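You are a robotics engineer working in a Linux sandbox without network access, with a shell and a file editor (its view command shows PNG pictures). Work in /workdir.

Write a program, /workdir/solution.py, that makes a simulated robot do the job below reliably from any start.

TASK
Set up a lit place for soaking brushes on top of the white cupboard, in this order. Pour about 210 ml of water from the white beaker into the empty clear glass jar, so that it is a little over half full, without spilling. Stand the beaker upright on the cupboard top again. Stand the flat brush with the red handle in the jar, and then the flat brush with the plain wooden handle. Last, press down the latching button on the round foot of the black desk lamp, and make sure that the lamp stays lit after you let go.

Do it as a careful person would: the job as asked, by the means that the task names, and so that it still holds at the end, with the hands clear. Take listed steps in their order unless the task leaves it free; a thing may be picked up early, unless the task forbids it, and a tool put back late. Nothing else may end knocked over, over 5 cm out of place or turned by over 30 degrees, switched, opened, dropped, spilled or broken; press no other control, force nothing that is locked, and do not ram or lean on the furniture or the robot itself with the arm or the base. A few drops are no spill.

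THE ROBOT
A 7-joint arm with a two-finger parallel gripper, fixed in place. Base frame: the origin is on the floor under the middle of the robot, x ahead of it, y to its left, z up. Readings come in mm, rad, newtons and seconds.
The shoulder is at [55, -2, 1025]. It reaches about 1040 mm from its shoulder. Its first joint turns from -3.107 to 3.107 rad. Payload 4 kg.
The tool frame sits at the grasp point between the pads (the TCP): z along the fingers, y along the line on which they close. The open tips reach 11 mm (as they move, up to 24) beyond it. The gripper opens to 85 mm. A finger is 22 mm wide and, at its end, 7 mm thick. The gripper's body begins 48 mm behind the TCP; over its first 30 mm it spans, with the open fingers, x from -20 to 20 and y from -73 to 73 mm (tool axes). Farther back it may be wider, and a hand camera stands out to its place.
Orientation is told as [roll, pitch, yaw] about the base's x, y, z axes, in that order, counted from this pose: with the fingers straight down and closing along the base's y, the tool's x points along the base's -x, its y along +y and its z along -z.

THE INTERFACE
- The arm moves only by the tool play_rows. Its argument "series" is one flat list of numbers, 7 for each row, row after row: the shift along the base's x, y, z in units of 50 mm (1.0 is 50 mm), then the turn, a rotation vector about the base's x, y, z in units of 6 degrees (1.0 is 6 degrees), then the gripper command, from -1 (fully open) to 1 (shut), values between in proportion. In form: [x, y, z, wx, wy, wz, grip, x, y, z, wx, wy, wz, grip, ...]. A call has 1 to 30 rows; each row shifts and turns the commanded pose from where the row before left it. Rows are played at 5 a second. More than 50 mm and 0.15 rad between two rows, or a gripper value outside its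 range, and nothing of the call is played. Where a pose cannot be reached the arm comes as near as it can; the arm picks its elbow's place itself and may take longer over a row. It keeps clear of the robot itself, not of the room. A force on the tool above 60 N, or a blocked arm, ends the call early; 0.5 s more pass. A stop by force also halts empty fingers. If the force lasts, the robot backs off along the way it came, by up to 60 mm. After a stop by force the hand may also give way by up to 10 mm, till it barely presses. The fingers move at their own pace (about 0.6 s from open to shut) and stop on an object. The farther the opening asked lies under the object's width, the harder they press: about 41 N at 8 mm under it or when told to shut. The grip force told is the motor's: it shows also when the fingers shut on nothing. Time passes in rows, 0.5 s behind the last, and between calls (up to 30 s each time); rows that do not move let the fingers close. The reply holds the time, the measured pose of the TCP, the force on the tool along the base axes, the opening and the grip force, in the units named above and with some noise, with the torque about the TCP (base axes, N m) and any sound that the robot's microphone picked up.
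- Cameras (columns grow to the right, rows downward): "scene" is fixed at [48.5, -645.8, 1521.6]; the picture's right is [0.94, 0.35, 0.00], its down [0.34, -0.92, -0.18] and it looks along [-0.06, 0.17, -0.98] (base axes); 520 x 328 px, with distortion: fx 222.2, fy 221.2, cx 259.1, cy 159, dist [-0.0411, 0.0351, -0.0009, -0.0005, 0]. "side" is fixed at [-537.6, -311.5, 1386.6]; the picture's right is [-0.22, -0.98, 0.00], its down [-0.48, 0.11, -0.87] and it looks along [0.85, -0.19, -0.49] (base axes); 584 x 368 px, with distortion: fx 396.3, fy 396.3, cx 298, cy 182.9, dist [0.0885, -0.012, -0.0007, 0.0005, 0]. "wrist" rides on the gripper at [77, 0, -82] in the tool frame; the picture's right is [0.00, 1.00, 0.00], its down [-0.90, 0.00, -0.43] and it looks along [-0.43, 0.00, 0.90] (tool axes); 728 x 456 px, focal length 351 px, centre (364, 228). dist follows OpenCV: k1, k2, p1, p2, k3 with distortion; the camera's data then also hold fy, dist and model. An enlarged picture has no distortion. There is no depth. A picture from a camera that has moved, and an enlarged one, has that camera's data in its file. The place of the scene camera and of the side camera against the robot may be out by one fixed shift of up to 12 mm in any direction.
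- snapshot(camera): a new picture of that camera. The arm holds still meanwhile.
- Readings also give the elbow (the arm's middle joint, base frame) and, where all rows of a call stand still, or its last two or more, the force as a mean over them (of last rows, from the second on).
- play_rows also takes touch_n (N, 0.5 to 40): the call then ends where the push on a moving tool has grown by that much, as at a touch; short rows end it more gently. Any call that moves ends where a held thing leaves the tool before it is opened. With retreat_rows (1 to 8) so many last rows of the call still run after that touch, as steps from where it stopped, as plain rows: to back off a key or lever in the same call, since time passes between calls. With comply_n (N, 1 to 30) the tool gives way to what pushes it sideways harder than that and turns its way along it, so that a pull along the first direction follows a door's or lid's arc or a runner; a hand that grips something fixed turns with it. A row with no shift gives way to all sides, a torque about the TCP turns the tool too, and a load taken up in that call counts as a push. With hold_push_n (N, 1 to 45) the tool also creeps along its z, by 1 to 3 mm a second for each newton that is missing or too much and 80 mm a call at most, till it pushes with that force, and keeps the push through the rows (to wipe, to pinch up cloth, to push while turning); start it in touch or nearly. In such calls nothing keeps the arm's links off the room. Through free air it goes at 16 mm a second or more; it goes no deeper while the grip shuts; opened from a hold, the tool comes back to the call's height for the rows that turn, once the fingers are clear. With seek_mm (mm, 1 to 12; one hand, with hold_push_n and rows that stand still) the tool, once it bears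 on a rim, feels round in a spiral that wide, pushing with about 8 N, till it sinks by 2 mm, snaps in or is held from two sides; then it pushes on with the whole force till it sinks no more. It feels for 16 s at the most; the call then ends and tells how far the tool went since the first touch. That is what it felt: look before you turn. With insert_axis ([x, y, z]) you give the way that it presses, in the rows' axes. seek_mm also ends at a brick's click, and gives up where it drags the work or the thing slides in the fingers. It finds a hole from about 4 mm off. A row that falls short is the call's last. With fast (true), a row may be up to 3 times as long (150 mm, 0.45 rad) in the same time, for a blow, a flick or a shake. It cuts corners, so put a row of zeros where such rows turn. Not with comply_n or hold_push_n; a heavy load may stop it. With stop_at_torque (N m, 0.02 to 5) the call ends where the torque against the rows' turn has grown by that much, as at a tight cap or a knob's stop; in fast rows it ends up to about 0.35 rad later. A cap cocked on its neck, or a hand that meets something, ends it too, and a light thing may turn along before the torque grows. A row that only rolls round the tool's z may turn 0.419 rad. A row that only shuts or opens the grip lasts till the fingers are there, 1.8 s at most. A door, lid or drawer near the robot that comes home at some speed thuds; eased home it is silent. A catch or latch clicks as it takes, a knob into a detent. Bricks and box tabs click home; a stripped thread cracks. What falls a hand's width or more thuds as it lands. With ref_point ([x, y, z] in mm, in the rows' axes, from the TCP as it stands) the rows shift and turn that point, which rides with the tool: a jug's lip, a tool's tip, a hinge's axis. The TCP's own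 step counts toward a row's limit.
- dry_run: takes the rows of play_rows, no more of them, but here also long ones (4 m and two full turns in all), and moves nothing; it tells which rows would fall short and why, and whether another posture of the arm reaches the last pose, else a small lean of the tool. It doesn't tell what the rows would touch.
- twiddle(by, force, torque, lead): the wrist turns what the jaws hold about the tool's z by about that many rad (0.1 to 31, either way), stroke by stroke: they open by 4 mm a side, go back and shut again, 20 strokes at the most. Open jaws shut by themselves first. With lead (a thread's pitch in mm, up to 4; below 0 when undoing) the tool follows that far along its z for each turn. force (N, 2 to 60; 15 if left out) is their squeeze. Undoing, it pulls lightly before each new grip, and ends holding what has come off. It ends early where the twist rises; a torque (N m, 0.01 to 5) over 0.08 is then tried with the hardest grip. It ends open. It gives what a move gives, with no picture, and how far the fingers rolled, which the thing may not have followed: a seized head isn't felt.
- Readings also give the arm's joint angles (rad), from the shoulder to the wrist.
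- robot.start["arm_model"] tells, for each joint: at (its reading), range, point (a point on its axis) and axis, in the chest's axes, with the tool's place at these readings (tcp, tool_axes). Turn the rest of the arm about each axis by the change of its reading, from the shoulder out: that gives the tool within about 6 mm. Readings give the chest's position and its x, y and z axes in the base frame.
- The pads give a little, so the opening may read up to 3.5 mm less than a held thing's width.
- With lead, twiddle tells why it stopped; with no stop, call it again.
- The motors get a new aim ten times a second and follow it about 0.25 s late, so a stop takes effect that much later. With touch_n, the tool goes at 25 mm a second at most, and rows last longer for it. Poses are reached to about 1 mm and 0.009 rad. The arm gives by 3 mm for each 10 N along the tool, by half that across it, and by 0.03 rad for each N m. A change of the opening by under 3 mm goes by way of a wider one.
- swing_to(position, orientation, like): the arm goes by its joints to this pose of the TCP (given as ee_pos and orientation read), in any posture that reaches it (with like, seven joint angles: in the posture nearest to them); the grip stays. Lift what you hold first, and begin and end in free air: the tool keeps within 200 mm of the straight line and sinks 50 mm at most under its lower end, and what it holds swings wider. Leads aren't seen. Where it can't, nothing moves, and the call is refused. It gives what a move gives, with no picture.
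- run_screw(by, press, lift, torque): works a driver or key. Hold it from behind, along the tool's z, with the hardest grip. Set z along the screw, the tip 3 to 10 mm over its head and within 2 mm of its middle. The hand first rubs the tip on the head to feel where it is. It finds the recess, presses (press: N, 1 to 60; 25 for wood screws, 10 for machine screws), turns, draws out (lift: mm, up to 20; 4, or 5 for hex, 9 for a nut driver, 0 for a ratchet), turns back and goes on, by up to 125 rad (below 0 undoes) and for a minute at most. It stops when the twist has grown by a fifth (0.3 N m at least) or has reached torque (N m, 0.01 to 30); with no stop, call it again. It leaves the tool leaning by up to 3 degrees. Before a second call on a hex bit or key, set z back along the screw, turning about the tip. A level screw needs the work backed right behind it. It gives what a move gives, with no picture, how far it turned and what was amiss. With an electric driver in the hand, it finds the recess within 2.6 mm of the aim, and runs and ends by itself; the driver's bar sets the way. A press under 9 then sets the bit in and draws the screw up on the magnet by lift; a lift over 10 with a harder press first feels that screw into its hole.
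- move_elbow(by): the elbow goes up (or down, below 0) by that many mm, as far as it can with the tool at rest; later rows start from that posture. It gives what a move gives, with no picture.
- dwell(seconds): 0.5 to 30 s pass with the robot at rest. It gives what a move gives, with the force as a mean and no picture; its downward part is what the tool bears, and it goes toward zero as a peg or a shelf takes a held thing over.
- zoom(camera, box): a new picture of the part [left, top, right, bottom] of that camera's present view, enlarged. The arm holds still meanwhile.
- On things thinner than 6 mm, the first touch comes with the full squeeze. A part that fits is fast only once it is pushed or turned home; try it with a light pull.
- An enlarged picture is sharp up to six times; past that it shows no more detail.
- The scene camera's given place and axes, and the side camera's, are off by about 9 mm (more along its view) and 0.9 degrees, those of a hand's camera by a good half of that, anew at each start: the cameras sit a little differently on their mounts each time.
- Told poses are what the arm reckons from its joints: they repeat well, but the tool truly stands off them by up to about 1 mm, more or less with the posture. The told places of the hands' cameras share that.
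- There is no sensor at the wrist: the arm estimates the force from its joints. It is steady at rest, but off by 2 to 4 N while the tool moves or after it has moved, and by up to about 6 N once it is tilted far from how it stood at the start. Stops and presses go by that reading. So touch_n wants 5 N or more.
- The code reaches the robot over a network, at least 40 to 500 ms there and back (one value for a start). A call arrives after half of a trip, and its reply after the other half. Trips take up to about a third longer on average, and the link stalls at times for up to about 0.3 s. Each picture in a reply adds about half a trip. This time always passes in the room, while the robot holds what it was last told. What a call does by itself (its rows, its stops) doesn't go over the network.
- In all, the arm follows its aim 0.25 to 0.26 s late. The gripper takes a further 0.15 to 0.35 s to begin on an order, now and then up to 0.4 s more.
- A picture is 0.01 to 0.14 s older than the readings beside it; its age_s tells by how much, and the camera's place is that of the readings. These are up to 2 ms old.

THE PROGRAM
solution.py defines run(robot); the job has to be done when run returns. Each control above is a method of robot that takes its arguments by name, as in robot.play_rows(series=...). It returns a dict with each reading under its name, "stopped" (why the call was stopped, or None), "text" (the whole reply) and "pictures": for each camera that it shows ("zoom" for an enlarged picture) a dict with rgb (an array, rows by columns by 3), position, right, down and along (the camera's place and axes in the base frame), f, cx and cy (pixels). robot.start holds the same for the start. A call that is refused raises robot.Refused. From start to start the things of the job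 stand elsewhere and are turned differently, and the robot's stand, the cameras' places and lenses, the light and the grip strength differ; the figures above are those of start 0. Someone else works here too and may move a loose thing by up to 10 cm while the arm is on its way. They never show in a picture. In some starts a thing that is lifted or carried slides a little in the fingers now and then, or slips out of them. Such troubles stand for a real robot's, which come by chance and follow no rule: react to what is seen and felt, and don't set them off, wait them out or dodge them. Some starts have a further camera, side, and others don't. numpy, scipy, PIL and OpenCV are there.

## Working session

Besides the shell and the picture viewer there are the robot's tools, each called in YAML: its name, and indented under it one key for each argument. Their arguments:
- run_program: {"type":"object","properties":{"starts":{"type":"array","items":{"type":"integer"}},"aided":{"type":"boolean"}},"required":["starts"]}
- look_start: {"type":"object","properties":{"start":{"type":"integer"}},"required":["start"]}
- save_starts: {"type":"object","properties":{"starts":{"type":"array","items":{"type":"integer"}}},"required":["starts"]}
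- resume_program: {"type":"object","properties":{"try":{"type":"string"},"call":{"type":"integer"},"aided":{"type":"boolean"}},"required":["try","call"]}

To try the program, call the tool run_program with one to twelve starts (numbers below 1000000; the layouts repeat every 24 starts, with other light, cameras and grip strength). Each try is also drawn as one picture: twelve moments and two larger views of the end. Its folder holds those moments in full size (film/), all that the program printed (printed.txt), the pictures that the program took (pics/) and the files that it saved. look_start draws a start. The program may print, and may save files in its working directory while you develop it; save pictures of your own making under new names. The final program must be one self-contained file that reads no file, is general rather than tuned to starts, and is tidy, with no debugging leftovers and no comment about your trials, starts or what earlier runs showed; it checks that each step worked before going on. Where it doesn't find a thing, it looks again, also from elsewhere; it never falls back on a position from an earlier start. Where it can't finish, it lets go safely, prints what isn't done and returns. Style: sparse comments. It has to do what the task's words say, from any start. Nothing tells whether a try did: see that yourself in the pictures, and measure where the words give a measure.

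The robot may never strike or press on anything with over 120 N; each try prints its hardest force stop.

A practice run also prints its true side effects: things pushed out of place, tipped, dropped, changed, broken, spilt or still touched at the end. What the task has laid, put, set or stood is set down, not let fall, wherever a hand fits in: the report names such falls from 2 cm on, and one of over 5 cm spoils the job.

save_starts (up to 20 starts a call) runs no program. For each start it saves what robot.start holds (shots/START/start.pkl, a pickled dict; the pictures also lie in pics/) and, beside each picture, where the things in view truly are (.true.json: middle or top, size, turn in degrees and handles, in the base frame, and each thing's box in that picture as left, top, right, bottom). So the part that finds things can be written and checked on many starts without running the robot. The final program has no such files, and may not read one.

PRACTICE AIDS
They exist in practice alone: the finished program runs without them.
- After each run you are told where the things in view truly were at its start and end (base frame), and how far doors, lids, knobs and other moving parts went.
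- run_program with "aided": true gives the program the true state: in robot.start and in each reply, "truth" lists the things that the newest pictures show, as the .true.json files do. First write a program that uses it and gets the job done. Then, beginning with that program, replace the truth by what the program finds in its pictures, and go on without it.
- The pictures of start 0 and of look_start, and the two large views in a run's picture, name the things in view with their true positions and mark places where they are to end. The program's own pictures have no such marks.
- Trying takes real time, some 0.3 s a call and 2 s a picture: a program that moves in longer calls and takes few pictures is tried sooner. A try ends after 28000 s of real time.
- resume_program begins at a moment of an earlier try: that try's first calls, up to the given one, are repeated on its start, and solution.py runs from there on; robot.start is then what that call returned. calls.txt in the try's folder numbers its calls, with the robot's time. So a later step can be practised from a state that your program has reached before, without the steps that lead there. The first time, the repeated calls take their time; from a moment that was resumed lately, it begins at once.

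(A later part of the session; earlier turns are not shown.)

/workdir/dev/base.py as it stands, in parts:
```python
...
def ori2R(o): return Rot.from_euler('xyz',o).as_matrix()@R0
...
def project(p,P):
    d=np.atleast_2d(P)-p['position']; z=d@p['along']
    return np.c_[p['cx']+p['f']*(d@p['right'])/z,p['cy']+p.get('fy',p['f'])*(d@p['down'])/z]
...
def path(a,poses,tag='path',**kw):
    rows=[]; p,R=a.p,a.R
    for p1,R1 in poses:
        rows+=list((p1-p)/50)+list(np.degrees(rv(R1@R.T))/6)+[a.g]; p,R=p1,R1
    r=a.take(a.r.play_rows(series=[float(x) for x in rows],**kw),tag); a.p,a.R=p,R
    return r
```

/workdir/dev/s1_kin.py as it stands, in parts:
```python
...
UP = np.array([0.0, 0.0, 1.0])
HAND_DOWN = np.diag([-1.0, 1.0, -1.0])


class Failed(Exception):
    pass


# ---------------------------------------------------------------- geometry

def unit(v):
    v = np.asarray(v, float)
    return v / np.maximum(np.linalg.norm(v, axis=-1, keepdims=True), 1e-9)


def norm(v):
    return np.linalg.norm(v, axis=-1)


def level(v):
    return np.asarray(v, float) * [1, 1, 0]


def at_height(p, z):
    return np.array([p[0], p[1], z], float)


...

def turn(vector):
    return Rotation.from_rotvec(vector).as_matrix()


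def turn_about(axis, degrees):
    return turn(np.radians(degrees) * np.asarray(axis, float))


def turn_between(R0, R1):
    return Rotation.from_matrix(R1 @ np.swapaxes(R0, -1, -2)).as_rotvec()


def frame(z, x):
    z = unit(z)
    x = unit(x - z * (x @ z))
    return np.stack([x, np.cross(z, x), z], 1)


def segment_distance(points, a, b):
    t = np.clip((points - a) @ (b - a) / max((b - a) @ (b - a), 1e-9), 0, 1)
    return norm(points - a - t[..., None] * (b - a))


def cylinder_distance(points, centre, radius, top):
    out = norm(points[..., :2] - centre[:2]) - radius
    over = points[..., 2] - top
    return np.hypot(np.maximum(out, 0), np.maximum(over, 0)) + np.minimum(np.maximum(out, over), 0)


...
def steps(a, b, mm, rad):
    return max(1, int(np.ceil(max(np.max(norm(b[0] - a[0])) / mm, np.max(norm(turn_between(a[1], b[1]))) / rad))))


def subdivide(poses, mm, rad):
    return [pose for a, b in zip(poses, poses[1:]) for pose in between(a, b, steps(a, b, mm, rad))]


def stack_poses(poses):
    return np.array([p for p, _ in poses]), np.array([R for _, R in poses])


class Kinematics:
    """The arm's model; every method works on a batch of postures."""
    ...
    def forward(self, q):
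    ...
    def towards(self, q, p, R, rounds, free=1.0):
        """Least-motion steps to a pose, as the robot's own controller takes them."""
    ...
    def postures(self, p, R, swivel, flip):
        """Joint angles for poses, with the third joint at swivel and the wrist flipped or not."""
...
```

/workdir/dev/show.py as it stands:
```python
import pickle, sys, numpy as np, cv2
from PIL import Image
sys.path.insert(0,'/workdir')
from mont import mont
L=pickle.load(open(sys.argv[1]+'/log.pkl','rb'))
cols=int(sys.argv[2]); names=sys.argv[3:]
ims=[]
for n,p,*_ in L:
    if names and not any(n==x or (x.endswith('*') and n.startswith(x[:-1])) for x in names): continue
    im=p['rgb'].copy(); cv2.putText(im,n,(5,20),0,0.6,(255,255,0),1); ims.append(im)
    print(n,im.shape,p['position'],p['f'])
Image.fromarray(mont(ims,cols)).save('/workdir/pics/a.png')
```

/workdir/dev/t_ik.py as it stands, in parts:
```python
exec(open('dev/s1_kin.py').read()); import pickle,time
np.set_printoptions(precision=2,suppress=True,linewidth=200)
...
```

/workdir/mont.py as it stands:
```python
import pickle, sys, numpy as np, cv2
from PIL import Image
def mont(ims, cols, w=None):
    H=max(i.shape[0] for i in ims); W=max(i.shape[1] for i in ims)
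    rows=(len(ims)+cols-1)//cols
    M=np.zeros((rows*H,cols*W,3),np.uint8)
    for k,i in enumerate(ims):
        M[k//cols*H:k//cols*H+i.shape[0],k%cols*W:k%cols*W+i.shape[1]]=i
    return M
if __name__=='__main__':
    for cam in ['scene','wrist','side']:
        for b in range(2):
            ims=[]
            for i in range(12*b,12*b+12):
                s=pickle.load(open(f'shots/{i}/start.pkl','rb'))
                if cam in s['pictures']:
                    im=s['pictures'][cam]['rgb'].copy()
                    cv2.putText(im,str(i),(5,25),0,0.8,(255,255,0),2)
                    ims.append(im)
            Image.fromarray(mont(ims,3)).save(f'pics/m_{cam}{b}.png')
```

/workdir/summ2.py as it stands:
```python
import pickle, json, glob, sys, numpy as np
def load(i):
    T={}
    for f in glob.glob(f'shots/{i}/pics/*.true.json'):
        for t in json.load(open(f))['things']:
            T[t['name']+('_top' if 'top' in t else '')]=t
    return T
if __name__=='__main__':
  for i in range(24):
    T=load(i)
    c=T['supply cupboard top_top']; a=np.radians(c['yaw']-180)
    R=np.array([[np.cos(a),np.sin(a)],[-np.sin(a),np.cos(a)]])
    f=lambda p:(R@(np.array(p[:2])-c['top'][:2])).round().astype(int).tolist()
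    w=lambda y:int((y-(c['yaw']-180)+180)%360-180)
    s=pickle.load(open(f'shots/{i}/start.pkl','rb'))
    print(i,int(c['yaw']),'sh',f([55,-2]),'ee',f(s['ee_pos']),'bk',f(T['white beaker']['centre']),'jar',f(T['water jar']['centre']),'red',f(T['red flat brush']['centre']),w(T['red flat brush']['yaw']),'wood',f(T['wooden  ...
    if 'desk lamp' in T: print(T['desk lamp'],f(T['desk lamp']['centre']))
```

View /workdir/pics/a.png

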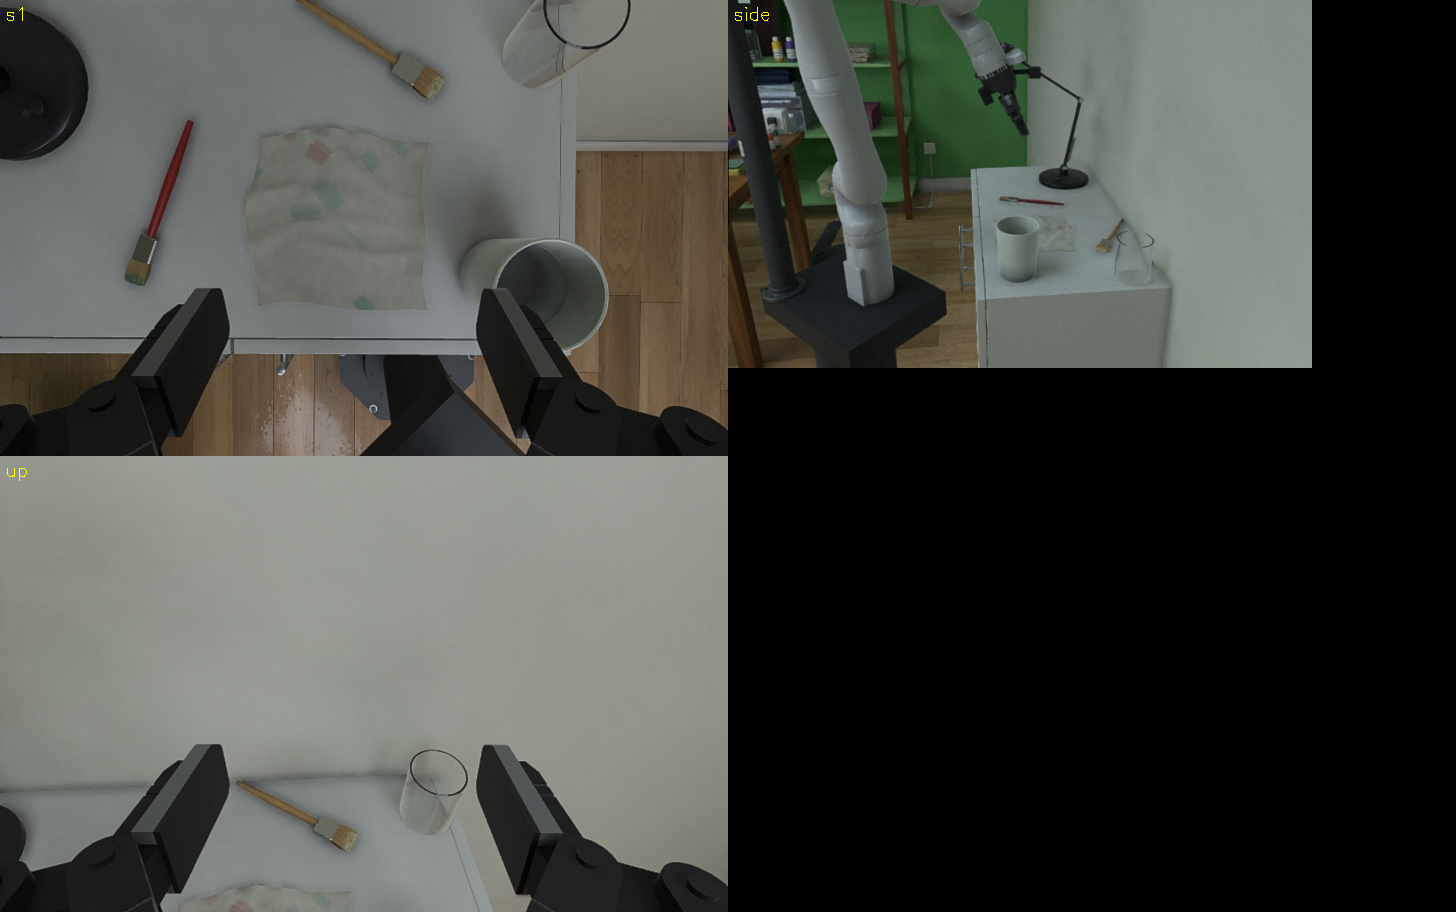

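```bash
cd /workdir && cat > dev/t_hand.py <<'E'
import pickle,sys,cv2,numpy as np
sys.path.insert(0,'dev')
from base import *
L=pickle.load(open('runs/010_start8/log.pkl','rb')) if 0 else None
import json
def pic(n):
    j=json.load(open(n+'.json')); return j,cv2.imread(n+'.png')
j,im=pic('runs/010_start8/pics/006_zoom'); print(j)
print(open('runs/010_start8/calls.txt').read()[:1500])
print(open('runs/010_start8/out.txt').read()[:1500])
E
python3 dev/t_hand.py; python3 summ2.py; python3 -c "import cv2;print(cv2.__version__, hasattr(cv2,'SIFT_create'))"
```

```text
{'position': [580.7, 441.3, 1386.6], 'right': [-0.9579, 0.287, 0.0], 'down': [0.1148, 0.3832, -0.9165], 'along': [-0.263, -0.8779, -0.4], 'f': 1180.8, 'cx': 293.2, 'cy': 359.8, 'age_s': 0.028}
1 2.9 s swing_to
2 3.0 s snapshot
3 3.1 s snapshot
4 6.6 s play_rows
5 6.6 s zoom
6 10.1 s play_rows
7 10.2 s zoom

want [-0.96  0.05  0.    1.73  0.29  1.02 -0.72] [4.85670384e-13]
swing 2.9 [250.2, -397.5, 1100.4] [0.0, 0.441, 1.571] F [-1.9, 1.0, -0.2] T [-0.23, -0.33, 0.02] op 85.2 0.0 q [-1.049, 0.049, -0.101, 1.73, 0.302, 1.018, -0.737] None []
chest axes: [[1.0, 0.0, 0.0], [0.0, 1.0, 0.0], [0.0, 0.0, 1.0]]
go 6.6 [299.6, -497.6, 1000.6] [-0.003, 0.002, -3.138] F [-0.7, 0.1, 0.0] T [-0.17, -0.04, 0.01] op 30.0 0.0 q [-1.204, 0.627, -0.152, 1.133, 0.087, 1.391, 1.068] None []
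go 10.1 [300.3, -497.6, 1000.5] [-0.005, 0.0, 1.569] F [-0.7, 0.3, -1.3] T [-0.09, 0.02, -0.1] op 30.0 0.0 q [-1.026, 0.616, 0.192, 1.147, -0.119, 1.388, -0.367] None []

0 180 sh [-295, 596] ee [-276, 229] bk [-321, 121] jar [-107, -143] red [79, 46] 89 wood [-9, -27] -81 sw [203, -60] cam [-302, -48] 1521
1 -135 sh [-213, 558] ee [-21, 300] bk [-341, -124] jar [-209, -145] red [134, 112] 92 wood [-57, -98] -91 sw [204, -59] cam [-552, 201] 1369
2 180 sh [-345, 496] ee [-296, 136] bk [-344, -142] jar [-305, 72] red [104, -45] -98 wood [-127, -92] 85 sw [203, -60] cam [-9, 1130] 1371
3 -135 sh [-213, 558] ee [-384, 246] bk [-337, -30] jar [-165, -134] red [70, 108] -90 wood [-22, -40] 82 sw [204, -59] cam [-661, 101] 1525
4 180 sh [-345, 496] ee [-218, 168] bk [-333, 47] jar [-255, -123] red [71, 31] 109 wood [-34, -142] 10 sw [203, -60] cam [-6, 10] 1356
5 -135 sh [-163, 557] ee [-120, 142] bk [-338, 85] jar [-297, -99] red [135, 8] 92 wood [0, -123] -154 sw [203, -60] cam [-609, 92] 1369
6 -135 sh [-263, 557] ee [-225, 229] bk [-319, 25] jar [-294, -157] red [69, 107] -90 wood [20, 100] 92 sw [203, -60] cam [-709, 94] 1528
7 -135 sh [-213, 408] ee [-367, 91] bk [-352, 24] jar [-334, -109] red [67, -69] 84 wood [-90, -73] 80 sw [204, -59] cam [-658, -39] 1369
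8 180 sh [-345, 496] ee [-418, 123] bk [-338, 16] jar [-191, -129] red [66, 17] -71 wood [-51, -92] -80 sw [203, -60] cam [-175, 3] 1522
9 -135 sh [-213, 457] ee [-4, 213] bk [-347, -9] jar [-164, -112] red [93, 70] -80 wood [4, -127] 154 sw [203, -60] cam [-555, 100] 1527
{'name': 'desk lamp', 'centre': [697.0, 10.0, 1028.0], 'size': [170.0, 374.0, 456.0], 'yaw': -135.0, 'tilt': 0, 'foot_top_z': [800.0, 1256.0], 'box': [87, 50, 215, 151]} [250, 12]
10 -135 sh [-163, 458] ee [-378, 167] bk [-310, 106] jar [-287, -134] red [126, 23] -98 wood [-21, -56] 62 sw None cam [-389, -8] 1523
11 180 sh [-295, 496] ee [-22, 313] bk [-317, 41] jar [-301, -111] red [23, 94] 96 wood [33, -88] -6 sw [203, -60] cam [-130, 5] 1522
12 -180 sh [-345, 496] ee [-259, 149] bk [-324, -101] jar [-175, -149] red [88, 26] -120 wood [-13, 13] 87 sw [203, -60] cam [-343, 3] 1362
13 -135 sh [-263, 407] ee [-268, 73] bk [-326, 151] jar [-349, -59] red [92, 47] 100 wood [-45, -138] -169 sw [203, -60] cam [-606, 67] 1366
14 -135 sh [-163, 508] ee [-98, 186] bk [-309, 144] jar [-351, -87] red [78, 0] -76 wood [-22, -145] -2 sw [204, -59] cam [-506, 147] 1528
15 -135 sh [-213, 457] ee [-261, 122] bk [-324, -130] jar [-176, -110] red [100, 49] -66 wood [-12, -134] 19 sw [203, -60] cam [-444, -7] 1521
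16 -135 sh [-262, 457] ee [-41, 224] bk [-308, 125] jar [-351, -129] red [78, 44] 71 wood [-156, -141] 147 sw [203, -60] cam [-601, 100] 1370
17 -135 sh [-213, 558] ee [59, 249] bk [-311, -38] jar [-167, -158] red [83, -33] -73 wood [-25, -42] 96 sw [204, -59] cam [-433, 88] 1366
{'name': 'desk lamp', 'centre': [768.0, -60.0, 1028.0], 'size': [170.0, 374.0, 456.0], 'yaw': -135.0, 'tilt': 0, 'foot_top_z': [800.0, 1256.0], 'box': [205, -13, 326, 120]} [250, 13]
18 -135 sh [-213, 457] ee [-276, 123] bk [-361, -123] jar [-244, -124] red [52, 123] 70 wood [6, -94] -41 sw [203, -60] cam [-551, 106] 1369
19 180 sh [-295, 496] ee [48, 267] bk [-351, 117] jar [-262, -143] red [77, -37] 98 wood [-27, -84] -107 sw [203, -60] cam [-294, 4] 1522
{'name': 'desk lamp', 'centre': [600.0, -486.0, 1028.0], 'size': [170.0, 374.0, 456.0], 'yaw': 180.0, 'tilt': 0, 'foot_top_z': [800.0, 1256.0], 'box': [357, -18, 476, 167]} [250, 12]
20 -135 sh [-163, 407] ee [-265, 77] bk [-304, 103] jar [-170, -142] red [66, 64] -106 wood [49, -127] 43 sw [203, -60] cam [538, 604] 1372
21 -135 sh [-262, 408] ee [-228, 79] bk [-354, 150] jar [-277, -98] red [97, 28] -76 wood [-120, -100] -51 sw [204, -59] cam [-602, 49] 1370
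22 -135 sh [-213, 408] ee [-418, 111] bk [-351, 26] jar [-228, -109] red [62, 92] 132 wood [-1, -117] -160 sw [204, -59] cam [247, 630] 1371
23 -135 sh [-163, 508] ee [8, 235] bk [-348, 13] jar [-281, -148] red [94, 71] 104 wood [-30, -48] -78 sw [204, -59] cam [-504, 160] 1525
4.12.0 True
```

```bash
cd /workdir && cat > dev/t_hand.py <<'E'
import pickle,sys,cv2,numpy as np
sys.path.insert(0,'dev')
from base import *
import json
def pic(n):
    j=json.load(open(n+'.json')); return {k:np.array(v) for k,v in j.items()},cv2.imread(n+'.png')
out=[]
for n,p,o in (('006',[299.6,-497.6,1000.6],[-0.003,0.002,-3.138]),('008',[300.3,-497.6,1000.5],[-0.005,0,1.569])):
    j,im=pic('runs/010_start8/pics/%s_zoom'%n); R=ori2R(o); p=np.array(p)
    S=3; im=cv2.resize(im,None,fx=S,fy=S,interpolation=cv2.INTER_CUBIC); im=(255*(im/255.)**.6).astype(np.uint8)
    ax=R[:,0] if n=='006' else R[:,1]
    sh=np.array([0,0]) 
    for z in range(-320,41,20):
        for x in range(-120,121,20):
            uv=(project(j,p+ax*x+R[:,2]*z)[0]+.5)*S
            cv2.circle(im,tuple(int(c) for c in uv),2 if (x%100 or z%100) else 4,(0,0,255) if x and z else (0,255,255),-1)
    out.append(im[:,450:1250])
cv2.imwrite('pics/a.png',np.hstack(out))
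E
python3 dev/t_hand.py
```

```text
(no output)
```

View /workdir/pics/a.png

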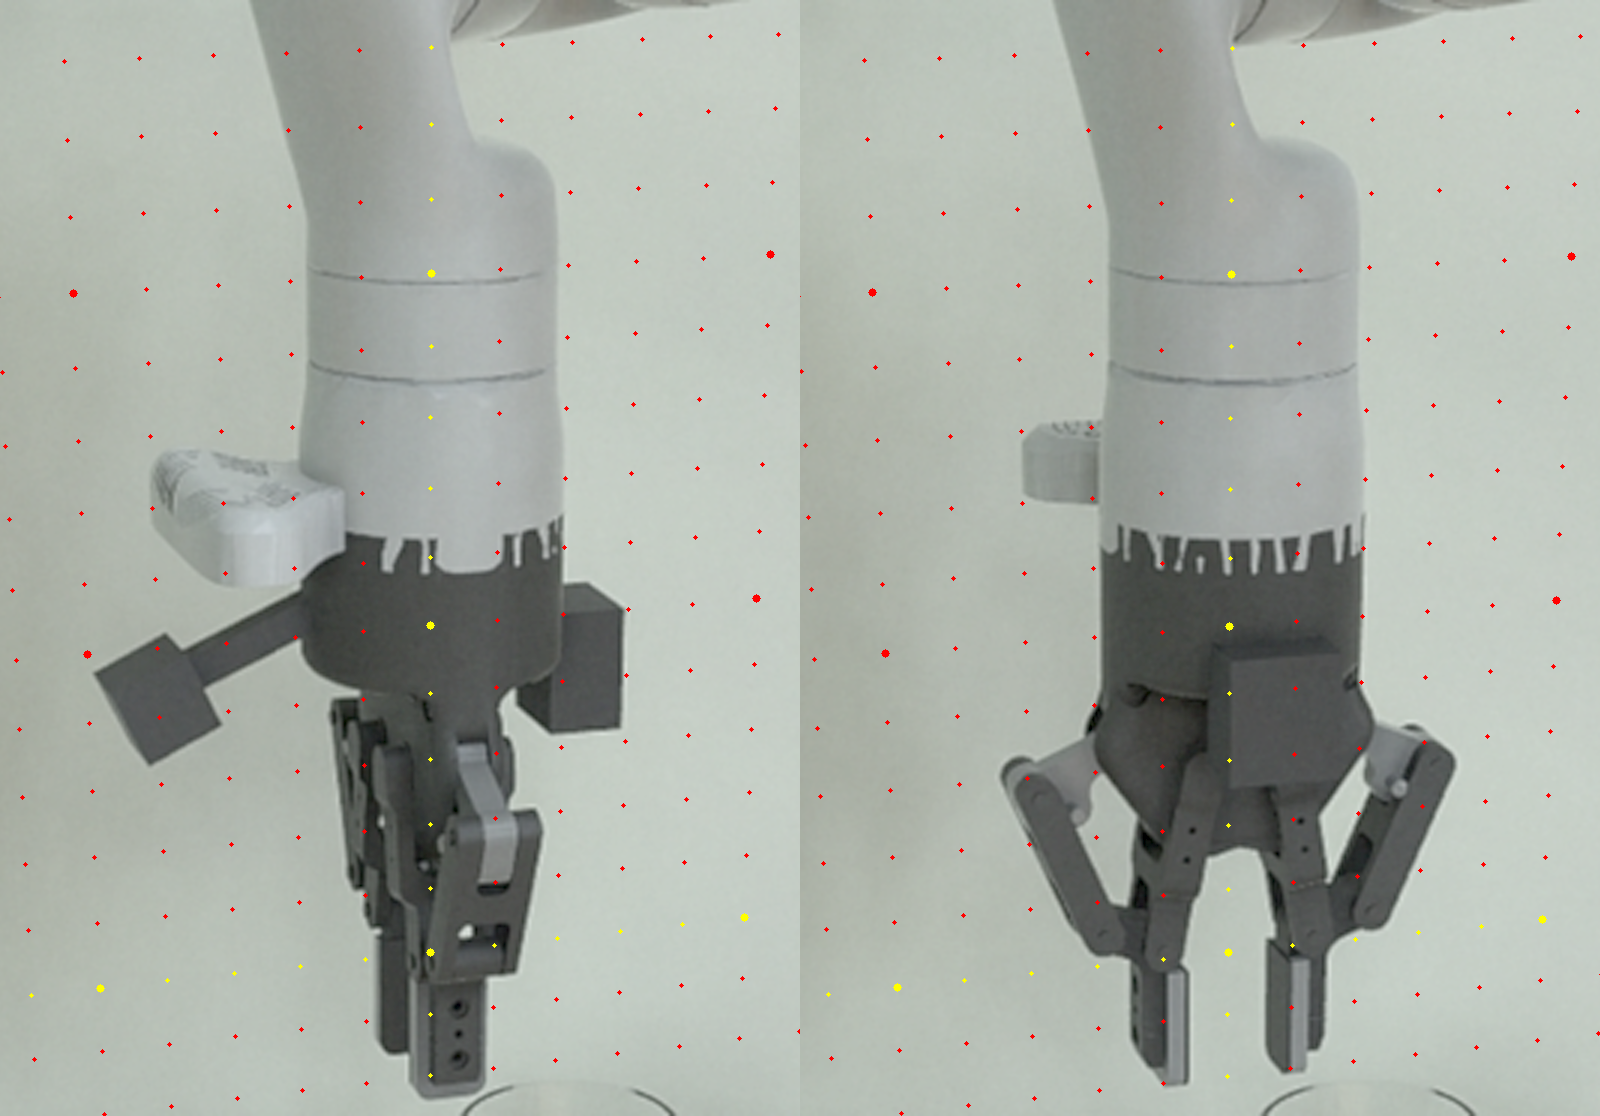

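```bash
cd /workdir && python3 dev/show.py runs/007_start32 3 pre open lift ready back jar_side jar_scene end_s ready_s
```

```text
pre (456, 728, 3) [ 107.9 -518.9 1143.2] 351.1
open (456, 728, 3) [ 107.6 -517.9 1012.8] 351.1
lift (456, 728, 3) [ 107.9 -518.4 1138.1] 351.1
ready (456, 728, 3) [ 197.5 -659.7 1087.6] 351.1
ready_s (372, 584, 3) [-885.3 -307.3 1426.8] 3559.0
end_s (372, 584, 3) [-885.3 -307.3 1426.8] 3559.0
back (456, 728, 3) [ 107.9 -517.5 1135.9] 351.1
jar_side (372, 584, 3) [-885.3 -307.3 1426.8] 3369.8
jar_scene (327, 520, 3) [  53.5 -496.  1521.8] 964.5
```

View /workdir/pics/a.png

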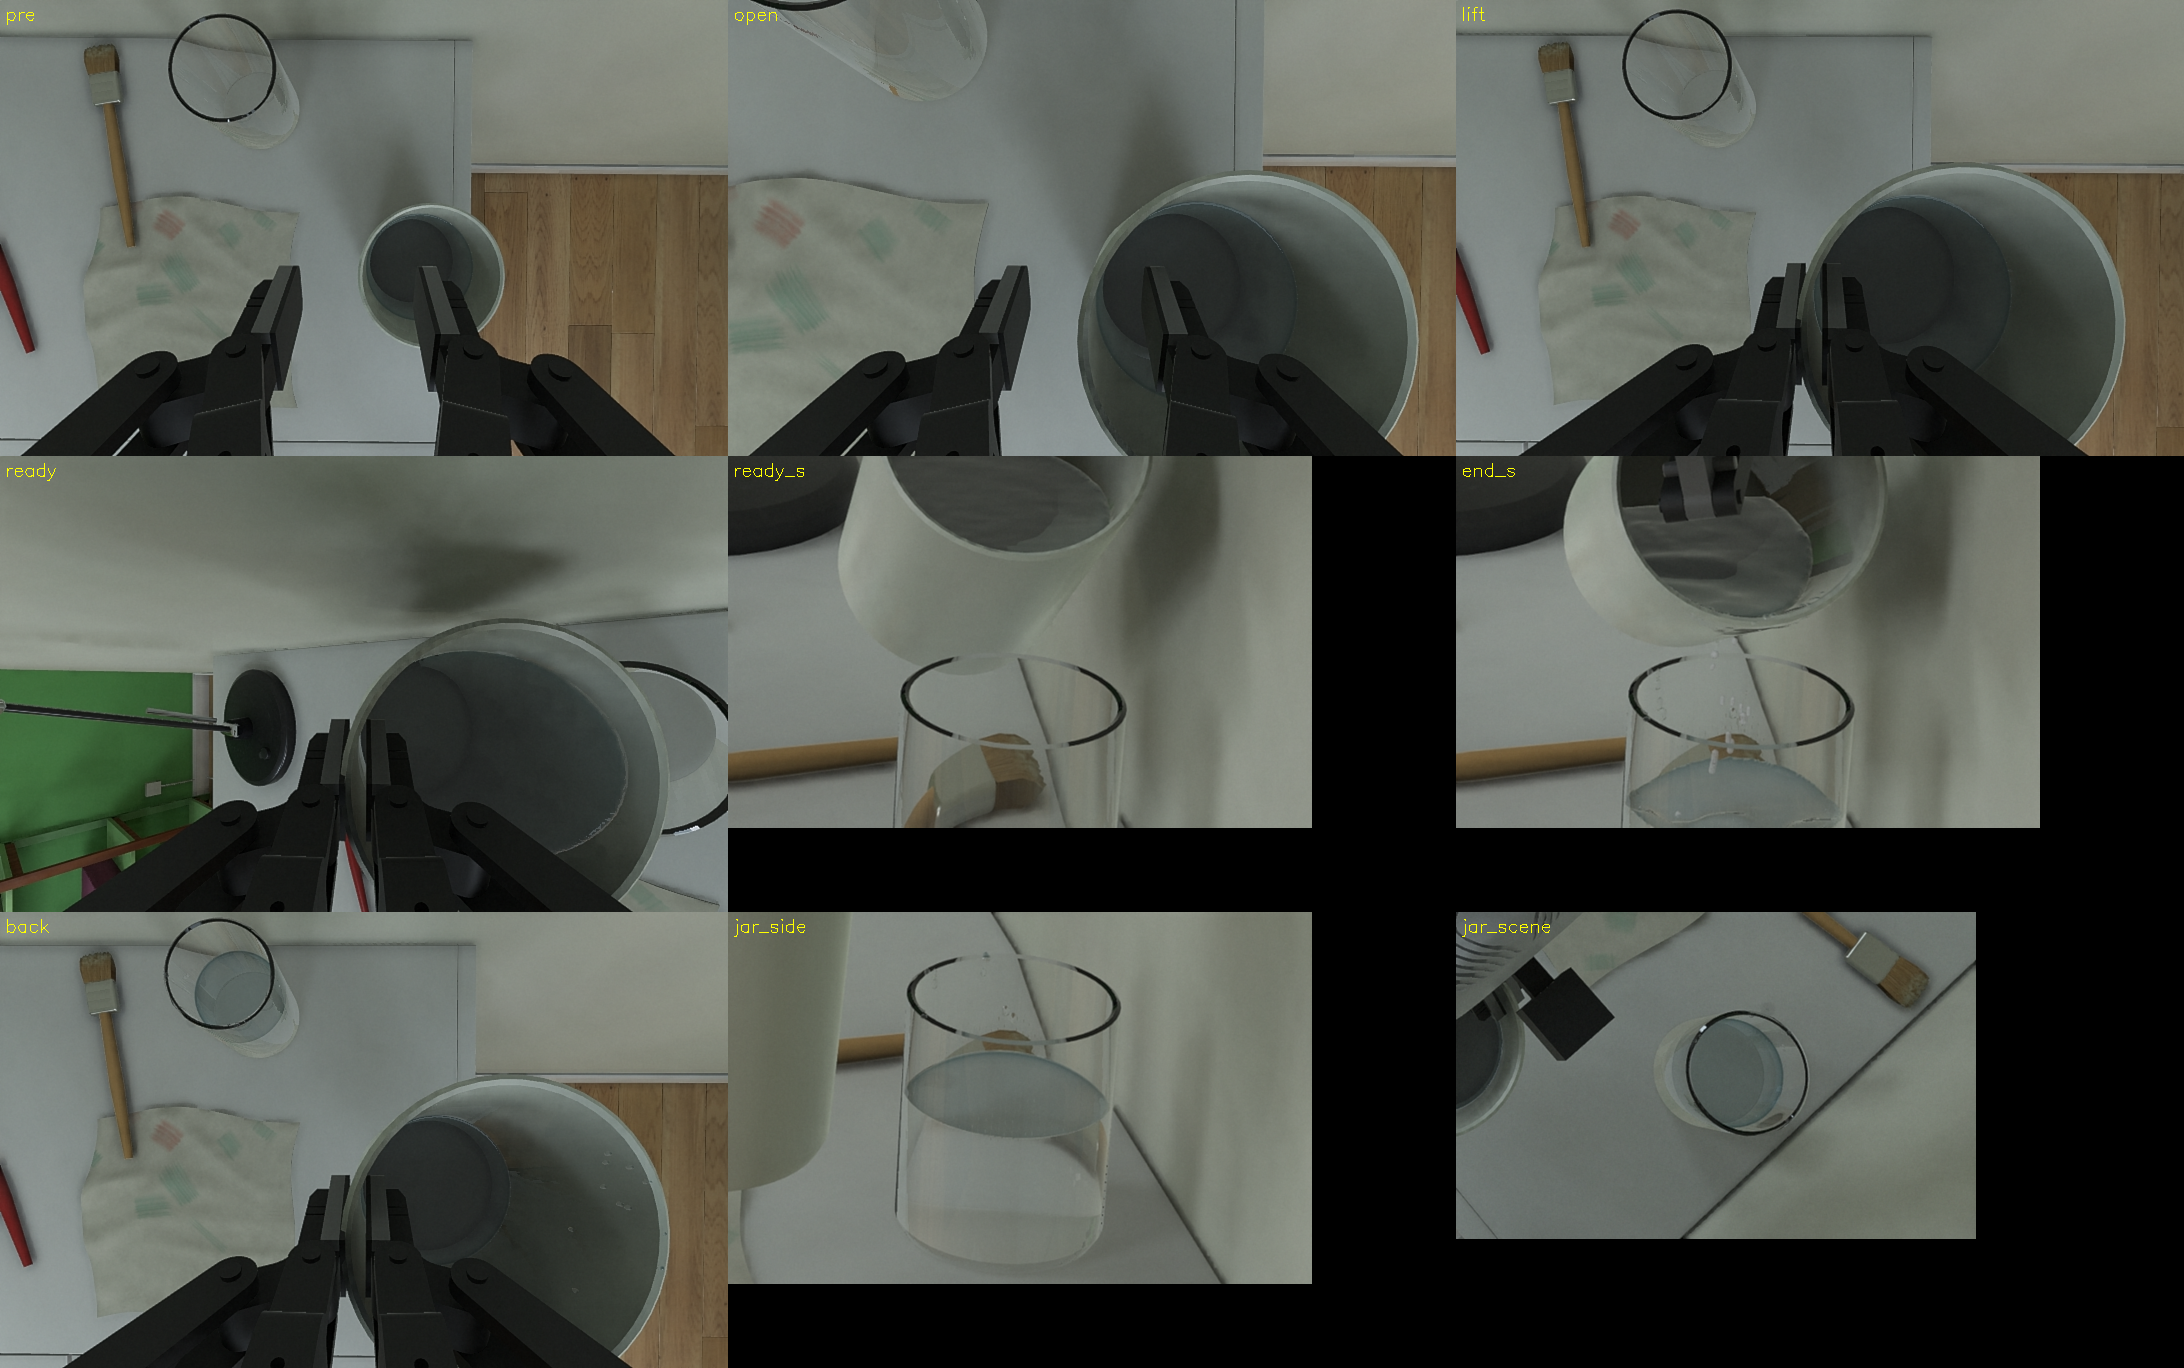

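```bash
cd /workdir && python3 - <<'E'
import pickle,numpy as np
for i in list(range(24))+[25,33,40,41,49,57,64,65]:
    s=pickle.load(open(f'shots/{i}/start.pkl','rb'))
    print(i,np.round(s['joint angles'],2),s['ee_pos'],s['elbow'],s['chest position'][2])
print(s.keys()); print(s['text']); print({k:(v if k!='rgb' else v.shape) for k,v in s['pictures']['scene'].items()})
E
head -5 runs/010_start16/calls.txt; ls runs/010_start16 runs/010_start16/film; cat runs/010_start16/calls.txt
```

```text
0 [-1.24  0.13  0.35  1.38 -0.04  1.64 -1.56] [74.2, -369.1, 1155.5] [72.9, -55.1, 1442.0] 1024.9
1 [-2.15 -0.5  -1.23  1.49 -0.48  1.8  -2.29] [373.2, -48.3, 1152.4] [165.1, 178.0, 1391.9] 1024.7
2 [-1.44  0.12  0.02  1.53 -0.    1.48 -1.69] [103.7, -361.9, 1106.1] [61.0, -51.0, 1442.0] 1024.9
3 [-1.31  0.1   0.    1.44  0.    1.6  -1.83] [154.2, -343.5, 1143.8] [65.9, -42.2, 1443.0] 1024.9
4 [-1.22  0.09  0.    1.48  0.    1.57 -1.92] [181.6, -329.5, 1133.7] [68.0, -35.9, 1443.9] 1024.8
5 [-0.39  0.25  0.41  1.4  -0.1   1.52 -2.34] [378.7, -266.1, 1105.6] [155.2, -45.8, 1432.1] 1024.7
6 [-0.26  0.04  0.46  1.33 -0.02  1.78 -2.43] [314.2, -207.1, 1199.7] [77.1, -11.1, 1445.0] 1024.8
7 [-0.84  0.09  0.48  1.37 -0.04  1.69 -1.83] [170.5, -335.2, 1169.4] [84.2, -35.2, 1443.0] 1024.8
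8 [-1.76  0.17  0.02  1.48 -0.    1.49 -1.36] [-17.9, -375.4, 1106.2] [41.0, -68.0, 1439.8] 1024.8
9 [-2.13 -0.54 -1.18  1.46 -0.52  1.87 -2.3 ] [375.4, -26.7, 1161.9] [170.1, 194.0, 1381.9] 1024.8
10 [-1.44  0.12  0.01  1.44  0.    1.58 -1.7 ] [109.0, -360.1, 1137.0] [60.9, -49.1, 1442.8] 1024.9
11 [-0.01  0.04  0.64  1.3  -0.02  1.81 -2.5 ] [328.2, -185.0, 1209.9] [79.9, -7.0, 1444.9] 1024.7
12 [-1.35  0.1   0.    1.48  0.    1.56 -1.8 ] [141.0, -349.4, 1129.5] [65.2, -44.0, 1443.2] 1024.8
13 [-0.43  0.05  0.43  1.35 -0.02  1.75 -2.29] [287.7, -242.3, 1191.1] [78.1, -15.1, 1445.1] 1024.9
14 [-0.2   0.04  0.44  1.32 -0.02  1.79 -2.51] [327.9, -184.0, 1204.6] [76.0, -9.0, 1445.0] 1024.9
15 [-0.44  0.06  0.56  1.31 -0.04  1.78 -2.14] [258.3, -273.7, 1199.1] [85.1, -18.9, 1444.0] 1024.8
16 [ 1.88 -0.48  1.21  1.42  0.47  1.87  2.57] [376.4, -10.5, 1186.2] [126.9, -177.1, 1401.0] 1024.9
17 [-2.39 -0.61 -1.55  1.38 -0.62  1.74 -2.41] [466.3, -28.2, 1106.2] [231.2, 175.0, 1367.1] 1024.9
18 [-0.6   0.06  0.43  1.34 -0.03  1.74 -2.12] [247.3, -283.1, 1188.7] [81.1, -22.0, 1445.0] 1024.8
19 [-0.25  0.23  0.46  1.42 -0.1   1.52 -2.43] [398.2, -230.8, 1106.0] [156.1, -31.1, 1432.8] 1024.6
20 [-1.06  0.07  0.04  1.44 -0.    1.62 -2.03] [216.0, -308.2, 1151.8] [70.0, -29.9, 1443.7] 1024.8
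21 [-0.28  0.04  0.45  1.31 -0.02  1.79 -2.42] [312.0, -210.0, 1204.0] [77.9, -10.9, 1444.8] 1024.7
22 [-1.4   0.12  0.01  1.54 -0.    1.48 -1.73] [120.0, -356.8, 1106.1] [63.0, -48.8, 1442.9] 1025.1
23 [ 0.04  0.01  0.29  1.37 -0.    1.76 -2.89] [368.7, -74.2, 1195.3] [68.0, -5.1, 1444.8] 1024.8
25 [-0.63  0.07  0.44  1.35 -0.03  1.74 -2.08] [238.7, -290.7, 1185.9] [82.0, -23.0, 1444.0] 1024.6
33 [ 2.   -0.5   1.18  1.42  0.49  1.88  2.45] [375.6, 18.1, 1186.3] [150.1, -177.0, 1396.0] 1024.8
40 [-0.88  0.47 -1.53  1.52  0.47  1.6   2.51] [418.9, 42.5, 1106.2] [169.1, -149.0, 1402.9] 1024.8
41 [-0.61  0.24  0.24  1.23 -0.06  1.67 -2.3 ] [356.2, -291.5, 1155.2] [141.0, -64.0, 1433.1] 1024.8
49 [-0.6   0.45 -1.27  1.4   0.43  1.59  2.51] [452.6, 81.6, 1106.2] [202.0, -109.2, 1406.2] 1024.7
57 [-0.94  0.09  0.33  1.4  -0.03  1.66 -1.87] [178.1, -331.2, 1162.5] [78.0, -34.0, 1444.0] 1024.8
64 [-0.62  0.18  0.38  1.39 -0.07  1.59 -2.15] [297.2, -310.0, 1133.1] [119.9, -50.1, 1438.1] 1024.8
65 [-0.9   0.05  0.    1.43  0.    1.66 -2.24] [269.7, -262.5, 1162.1] [70.2, -20.8, 1445.1] 1024.8
dict_keys(['stopped', 'text', 'clock', 'ee_pos', 'orientation', 'contact_force', 'ft_torque', 'opening', 'gripper_force', 'joint angles', 'elbow', 'chest position', 'chest axes', 'pictures', 'arm_model'])
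clock: 0.0
ee_pos: [269.7, -262.5, 1162.1]
orientation: [0.0, 0.0, 0.002]
contact_force: [0.0, 0.0, 0.0]
ft_torque: [0.0, 0.0, 0.0]
opening: 85.1
gripper_force: 0.0
joint angles: [-0.902, 0.054, 0.0, 1.431, 0.0, 1.656, -2.239]
elbow: [70.2, -20.8, 1445.1]
chest position: [0.0, -0.0, 1024.8]
chest axes: [[1.0, 0.0004, 0.0], [-0.0004, 1.0, 0.0], [0.0, 0.0, 1.0]]
{'position': array([ 223.9, -638.3, 1524.5]), 'right': array([ 0.9494, -0.314 ,  0.    ]), 'down': array([-0.2719, -0.8221, -0.5002]), 'along': array([ 0.157 ,  0.4749, -0.8659]), 'f': 279.1, 'cx': 259.1, 'cy': 159.0, 'fy': 277.8, 'dist': array([-0.0411,  0.0351, -0.0009, -0.0005,  0.    ]), 'model': 'radial', 'age_s': 0.07, 'rgb': (328, 520, 3)}
1 9.7 s swing_to
2 9.7 s snapshot
3 9.8 s snapshot
4 13.2 s play_rows
5 13.3 s zoom
runs/010_start16:
calls.txt
film
film.png
hist.pkl
log.pkl
out.txt
pics
printed.txt
solution.py

runs/010_start16/film:
00_0s.png
01_10s.png
02_10s.png
03_17s.png
04_22s.png
05_22s.png
06_28s.png
07_28s.png
08_34s.png
09_39s.png
10_39s.png
11_39s.png
1 9.7 s swing_to
2 9.7 s snapshot
3 9.8 s snapshot
4 13.2 s play_rows
5 13.3 s zoom
6 16.7 s play_rows
7 16.8 s zoom
8 16.9 s zoom
9 17.0 s zoom
10 18.4 s play_rows
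11 21.9 s swing_to
12 22.0 s snapshot
13 22.1 s zoom
14 27.8 s swing_to
15 27.9 s snapshot
16 28.0 s zoom
17 34.1 s swing_to
18 39.3 s play_rows
19 39.4 s snapshot
```

```bash
cd /workdir && python3 - <<'E'
import re
s=open('dev/s1_kin.py').read()
s=s.replace('''HAND_DOWN = np.diag([-1.0, 1.0, -1.0])
''','''HAND_DOWN = np.diag([-1.0, 1.0, -1.0])
CAMERA_AT = np.array([77.0, 0.0, -82.0])
CAMERA_TILT = 25.4

# Sizes of the things, in mm.
TOP, TOP_DEPTH = 800.0, 401.0
BEAKER_HEIGHT, BEAKER_OUT, BEAKER_IN, BEAKER_FLOOR = 120.0, 47.5, 45.0, 4.0
JAR_HEIGHT, JAR_OUT, JAR_IN, JAR_FLOOR = 95.0, 39.0, 36.5, 5.0
BRUSH_LENGTH, BRUSH_THICKNESS = 200.0, 10.0
FOOT_RADIUS, FOOT_HEIGHT, BUTTON_RADIUS, BUTTON_HEIGHT = 85.0, 20.0, 8.0, 25.0
WANTED_ML = 210.0
''')
s=s.replace('''def turn(vector):
    return Rotation.from_rotvec(vector).as_matrix()


def turn_about(axis, degrees):
    return turn(np.radians(degrees) * np.asarray(axis, float))


def turn_between(R0, R1):
    return Rotation.from_matrix(R1 @ np.swapaxes(R0, -1, -2)).as_rotvec()


def frame(z, x):
    z = unit(z)
    x = unit(x - z * (x @ z))
    return np.stack([x, np.cross(z, x), z], 1)
''','''def dot(a, b):
    return (a * b).sum(-1)


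def grid(*values):
    return [v.ravel() for v in np.meshgrid(*values, indexing="ij")]


def apply(R, v):
    return (R @ np.asarray(v, float)[..., None])[..., 0]


def turn(vector):
    vector = np.asarray(vector, float)
    return Rotation.from_rotvec(vector.reshape(-1, 3)).as_matrix().reshape(vector.shape + (3,))


def turn_about(axis, degrees):
    return turn(np.radians(degrees)[..., None] * np.asarray(axis, float))


def turn_between(R0, R1):
    R = R1 @ np.swapaxes(R0, -1, -2)
    return Rotation.from_matrix(R.reshape(-1, 3, 3)).as_rotvec().reshape(R.shape[:-1])


def frame(z, x):
    z = unit(z)
    x = unit(x - z * dot(x, z)[..., None])
    x, z = np.broadcast_arrays(x, z)
    return np.stack([x, np.cross(z, x), z], -1)


def tipped(axis, towards, degrees):
    a = np.radians(degrees)[..., None]
    return np.cos(a) * axis + np.sin(a) * towards
''')
s=s.replace('''def stack_poses(poses):
    return np.array([p for p, _ in poses]), np.array([R for _, R in poses])
''','''def shifted(pose, by):
    return pose[0] + by, pose[1]


def picked(poses, index):
    return [(p[index], R[index]) for p, R in poses]
''')
open('dev/s1_kin.py','w').write(s)
E
cat > dev/s2_arm.py <<'E'


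# ---------------------------------------------------------------- the room and the arm

def finger_reach(opening):
    return 24.3 - 57.2 * (1 - np.sqrt(1 - ((opening / 2 - 5) / 57.2) ** 2))


def finger_balls(opening):
    tip = finger_reach(opening)
    return np.array([(x, side * (opening / 2 + 3.5), tip - z, 5) for side in (-1, 1) for x in (-6, 6) for z in (5, 17, 30)])


def hand_balls(opening):
    """Balls (x, y, z, radius in tool axes) that cover the hand but for its pads."""
    half, tip = opening / 2, finger_reach(opening)
    links = [(half + 12, tip - 47), (0.6 * half + 30, -48), (0.15 * half + 50, -72)]
    return np.array([(0, side * y, z, 15) for side in (-1, 1) for y, z in links] + [
        (0, 0, -70, 24), (0, 0, -108, 40), (0, 0, -140, 41), (0, 0, -175, 41), (0, 0, -210, 41), (0, 0, -258, 58),
        (0, 0, -310, 72), (82, 0, -96, 26), (55, 0, -110, 12), (55, -26, -147, 24), (55, 26, -147, 24),
        (55, 0, -147, 24), (-45, 0, -108, 25)])


def whole_hand(opening):
    return np.vstack([hand_balls(opening), finger_balls(opening)])


class Room:
    """What is known to stand where. The cupboard's front is a point on its door gap and the way out to the robot."""

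    def __init__(self, front, out, cameras):
        self.cameras = cameras
        self.places = {}
        self.standing = []
        self.set_front(front, out)

    def set_front(self, front, out):
        self.front, self.out = at_height(front, TOP), unit(level(out))
        self.along = np.cross(self.out, UP)

    def from_wall(self, points):
        return (points - self.front) @ self.out + TOP_DEPTH

    def distance(self, points, skip=()):
        found = [self.from_wall(points)] + [norm(points - camera) - 45 for camera in self.cameras]
        if "top" not in skip:
            found.append(points[..., 2] - TOP)
        for name, radius, height in (("beaker", BEAKER_OUT, BEAKER_HEIGHT), ("jar", JAR_OUT, JAR_HEIGHT),
                                     ("foot", FOOT_RADIUS, BUTTON_HEIGHT)):
            if name in self.places and name not in skip:
                found.append(cylinder_distance(points, self.places[name], radius, TOP + height))
        if "foot" in self.places:
            base, knee, head, shade = (self.places["foot"] + self.out * out + UP * up
                                       for out, up in ((0, 25), (-78, 275), (200, 420), (212, 368)))
            found += [segment_distance(points, base, knee) - 20, segment_distance(points, knee, head) - 16,
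                      norm(points - shade) - 105]
        if "standing" not in skip:
            found += [segment_distance(points, a, b) - 7 for a, b in self.standing]
        return np.min(found, 0)

    def gap(self, poses, balls, skip=()):
        """The least free space round the balls over a list of poses (or of batches of poses)."""
        return np.min([(self.distance(p[..., None, :] + balls[:, :3] @ np.swapaxes(R, -1, -2), skip) - balls[:, 3]).min(-1)
                       for p, R in poses], 0)

    def link_gap(self, joints):
        elbow, wrist = joints[:, 3, None], joints[:, 5, None]
        return self.distance(elbow + (wrist - elbow) * np.linspace(0, 1, 6)[:, None]).min(-1) - 65


class Arm:
    def __init__(self, robot):
        self.robot, self.kinematics, self.room = robot, Kinematics(robot.start), None
        self.grip = -1.0
        self.read(robot.start)
        self.pose = self.measured

    def read(self, reply):
        self.q = np.array(reply["joint angles"], float)
        self.measured = np.array(reply["ee_pos"], float), Rotation.from_euler("xyz", reply["orientation"]).as_matrix() @ HAND_DOWN
        self.opening, self.text = reply["opening"], reply["text"]

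    def settle(self, reply, pose):
        self.read(reply)
        arrived = not reply["stopped"] and steps(self.measured, pose, 7, 0.07) == 1
        self.pose = pose if arrived else self.measured
        return arrived

    def play(self, poses, **options):
        """One row for each pose. False if the arm stopped short."""
        for first in range(0, len(poses), 30):
            part, series = poses[first:first + 30], []
            for (p0, R0), (p1, R1) in zip([self.pose] + part, part):
                series += [*(p1 - p0) / 50, *np.degrees(turn_between(R0, R1)) / 6, self.grip]
            if not self.settle(self.robot.play_rows(series=[float(v) for v in series], **options), part[-1]):
                return False
        return True

    def follow(self, poses, mm=25, rad=0.1, **options):
        return self.play(subdivide([self.pose] + poses, mm, rad), **options)

    def move(self, poses, mm=25, rad=0.1, **options):
        if not self.follow(poses, mm, rad, **options):
            raise Failed("the arm was stopped on its way")

    def open_to(self, opening):
        self.grip = float(np.clip(1 - opening / 42.5, -1, 1))
        self.play([self.pose])

    def wait(self, seconds):
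        self.read(self.robot.dwell(seconds=seconds))

    def ease(self, q, keys):
        """Plays the key poses through on the model; the worse the arm stands on the way, the lower the mark."""
        mark, travel = np.full(len(q), 0.0), 0.0
        for pose in [keys[0]] + subdivide(keys, 60, 0.22):
            before = q
            q, miss = self.kinematics.towards(q, *pose, 3)
            slack, gap = self.kinematics.slack(q), self.room.link_gap(self.kinematics.forward(q)[2])
            cost = (80 * np.maximum(0.4 - slack, 0) + 60 * np.maximum(0.45 - q[:, 3], 0) + 0.5 * np.maximum(35 - gap, 0)
                    + 30 * np.maximum(0.35 - np.abs(q[:, 5]), 0) + 30 * np.maximum(-0.5 - q[:, 1], 0)
                    + 40 * np.maximum(np.abs(q - before).max(1) - 0.4, 0))
            mark = np.minimum(mark, np.where((miss > 2) | (slack < 0.08) | (gap < 8), -np.inf, -cost))
            travel = travel + norm(q - before)
        return mark - 0.8 * travel

    def choose(self, keys, merit, from_here=False):
        """The best of a batch of motions that the arm can follow: its index and its first posture, or None."""
        order = [i for i in np.argsort(-merit, kind="stable") if np.isfinite(merit[i])]
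        size, best = 160 if from_here else 70, (-np.inf, None)
        for first in range(0, min(len(order), 8 * size), size):
            index = np.array(order[first:first + size])
            if best[0] > merit[index[0]] - 8:
                break
            if from_here:
                q, mark = np.tile(self.q, (len(index), 1)), merit[index]
                way = [tuple(np.repeat(v[None], len(index), 0) for v in self.pose)] + picked(keys, index)
            else:
                index, swivel, flip = grid(index, (0.0, -0.5, 0.5), (False, True))
                q, miss = self.kinematics.postures(*picked(keys, index)[0], swivel, flip)
                good = (miss < 1) & (self.kinematics.slack(q) > 0.08)
                if not good.any():
                    continue
                index, q = index[good], q[good]
                mark, way = merit[index] - 4 * np.abs(q[:, 2]) - 1.5 * norm(q - self.q), picked(keys, index)
            mark = mark + self.ease(q, way)
            if mark.max() > best[0]:
                best = mark.max(), (index[mark.argmax()], q[mark.argmax()])
        return best[1]

    def swing(self, q):
        p, R = (v[0] for v in self.kinematics.forward(q[None])[:2])
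        orientation = Rotation.from_matrix(R @ HAND_DOWN).as_euler("xyz")
        return self.settle(self.robot.swing_to(position=p.tolist(), orientation=orientation.tolist(), like=q.tolist()), (p, R))

    def route_gaps(self, route, balls):
        q = np.vstack([np.linspace(a, b, 24) for a, b in zip(route, route[1:])])
        p, R, joints, _ = self.kinematics.forward(q)
        ahead = norm(level(p - self.kinematics.shoulder)) - 200
        return np.min([self.room.gap([(p, R)], balls), self.room.link_gap(joints), ahead], 0)

    def legs(self, a, b):
        """Splits a joint move till each part keeps close to a straight line, so that the robot takes it as planned."""
        p = self.kinematics.forward(np.linspace(a, b, 12))[0]
        if segment_distance(p, p[0], p[-1]).max() < 90 and p[:, 2].min() > min(p[0, 2], p[-1, 2]) - 20:
            return [b]
        return self.legs(a, (a + b) / 2) + self.legs((a + b) / 2, b)

    def travel(self, goal, balls):
        """Goes by the joints to a posture, by way of raised ones where the direct way is not clear."""
        def raised(q, by, fold):
            return np.clip(q + [0, -by, 0, fold, 0, 0, 0], self.kinematics.low + 0.1, self.kinematics.high - 0.1)

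        lifts = [(0.2, 0), (0.25, 0.25), (0.45, 0), (0.5, 0.35), (0.7, 0.1), (0.2, -0.3), (0.8, 0.5), (0, 0.3)]
        vias = [[]] + [[raised((self.q + goal) / 2, *lift)] for lift in lifts]
        vias += [[raised(self.q, *a), raised(goal, *b)] for a, b in itertools.product(lifts, lifts)]
        best = (-np.inf, None)
        for via in vias:
            route = [self.q] + via + [goal]
            gaps = self.route_gaps(route, balls)
            ramp = 5.0 * np.arange(len(gaps))
            wanted = np.minimum(np.minimum(gaps[0] - 3 + 0.3 * ramp, gaps[-1] - 3 + 0.3 * ramp[::-1]), 40)
            mark = min((gaps - wanted).min(), 0) - 2 * sum(norm(b - a) for a, b in zip(route, route[1:]))
            if gaps.min() > min(gaps[0] - 4, gaps[-1] - 4, 12) and mark > best[0]:
                best = mark, route
                if (gaps >= wanted).all():
                    break
        if best[1] is None:
            raise Failed("no clear way for the arm")
        for a, b in zip(best[1], best[1][1:]):
            for q in self.legs(a, b):
                try:
                    arrived = self.swing(q)
                except self.robot.Refused:
                    p, R = self.kinematics.forward(np.linspace(self.q, q, 9)[1:])[:2]
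                    arrived = self.follow(list(zip(p, R)), 35, 0.12)
                if not arrived:
                    raise Failed("the arm was stopped on its way")
E
```

```text
(no output)
```

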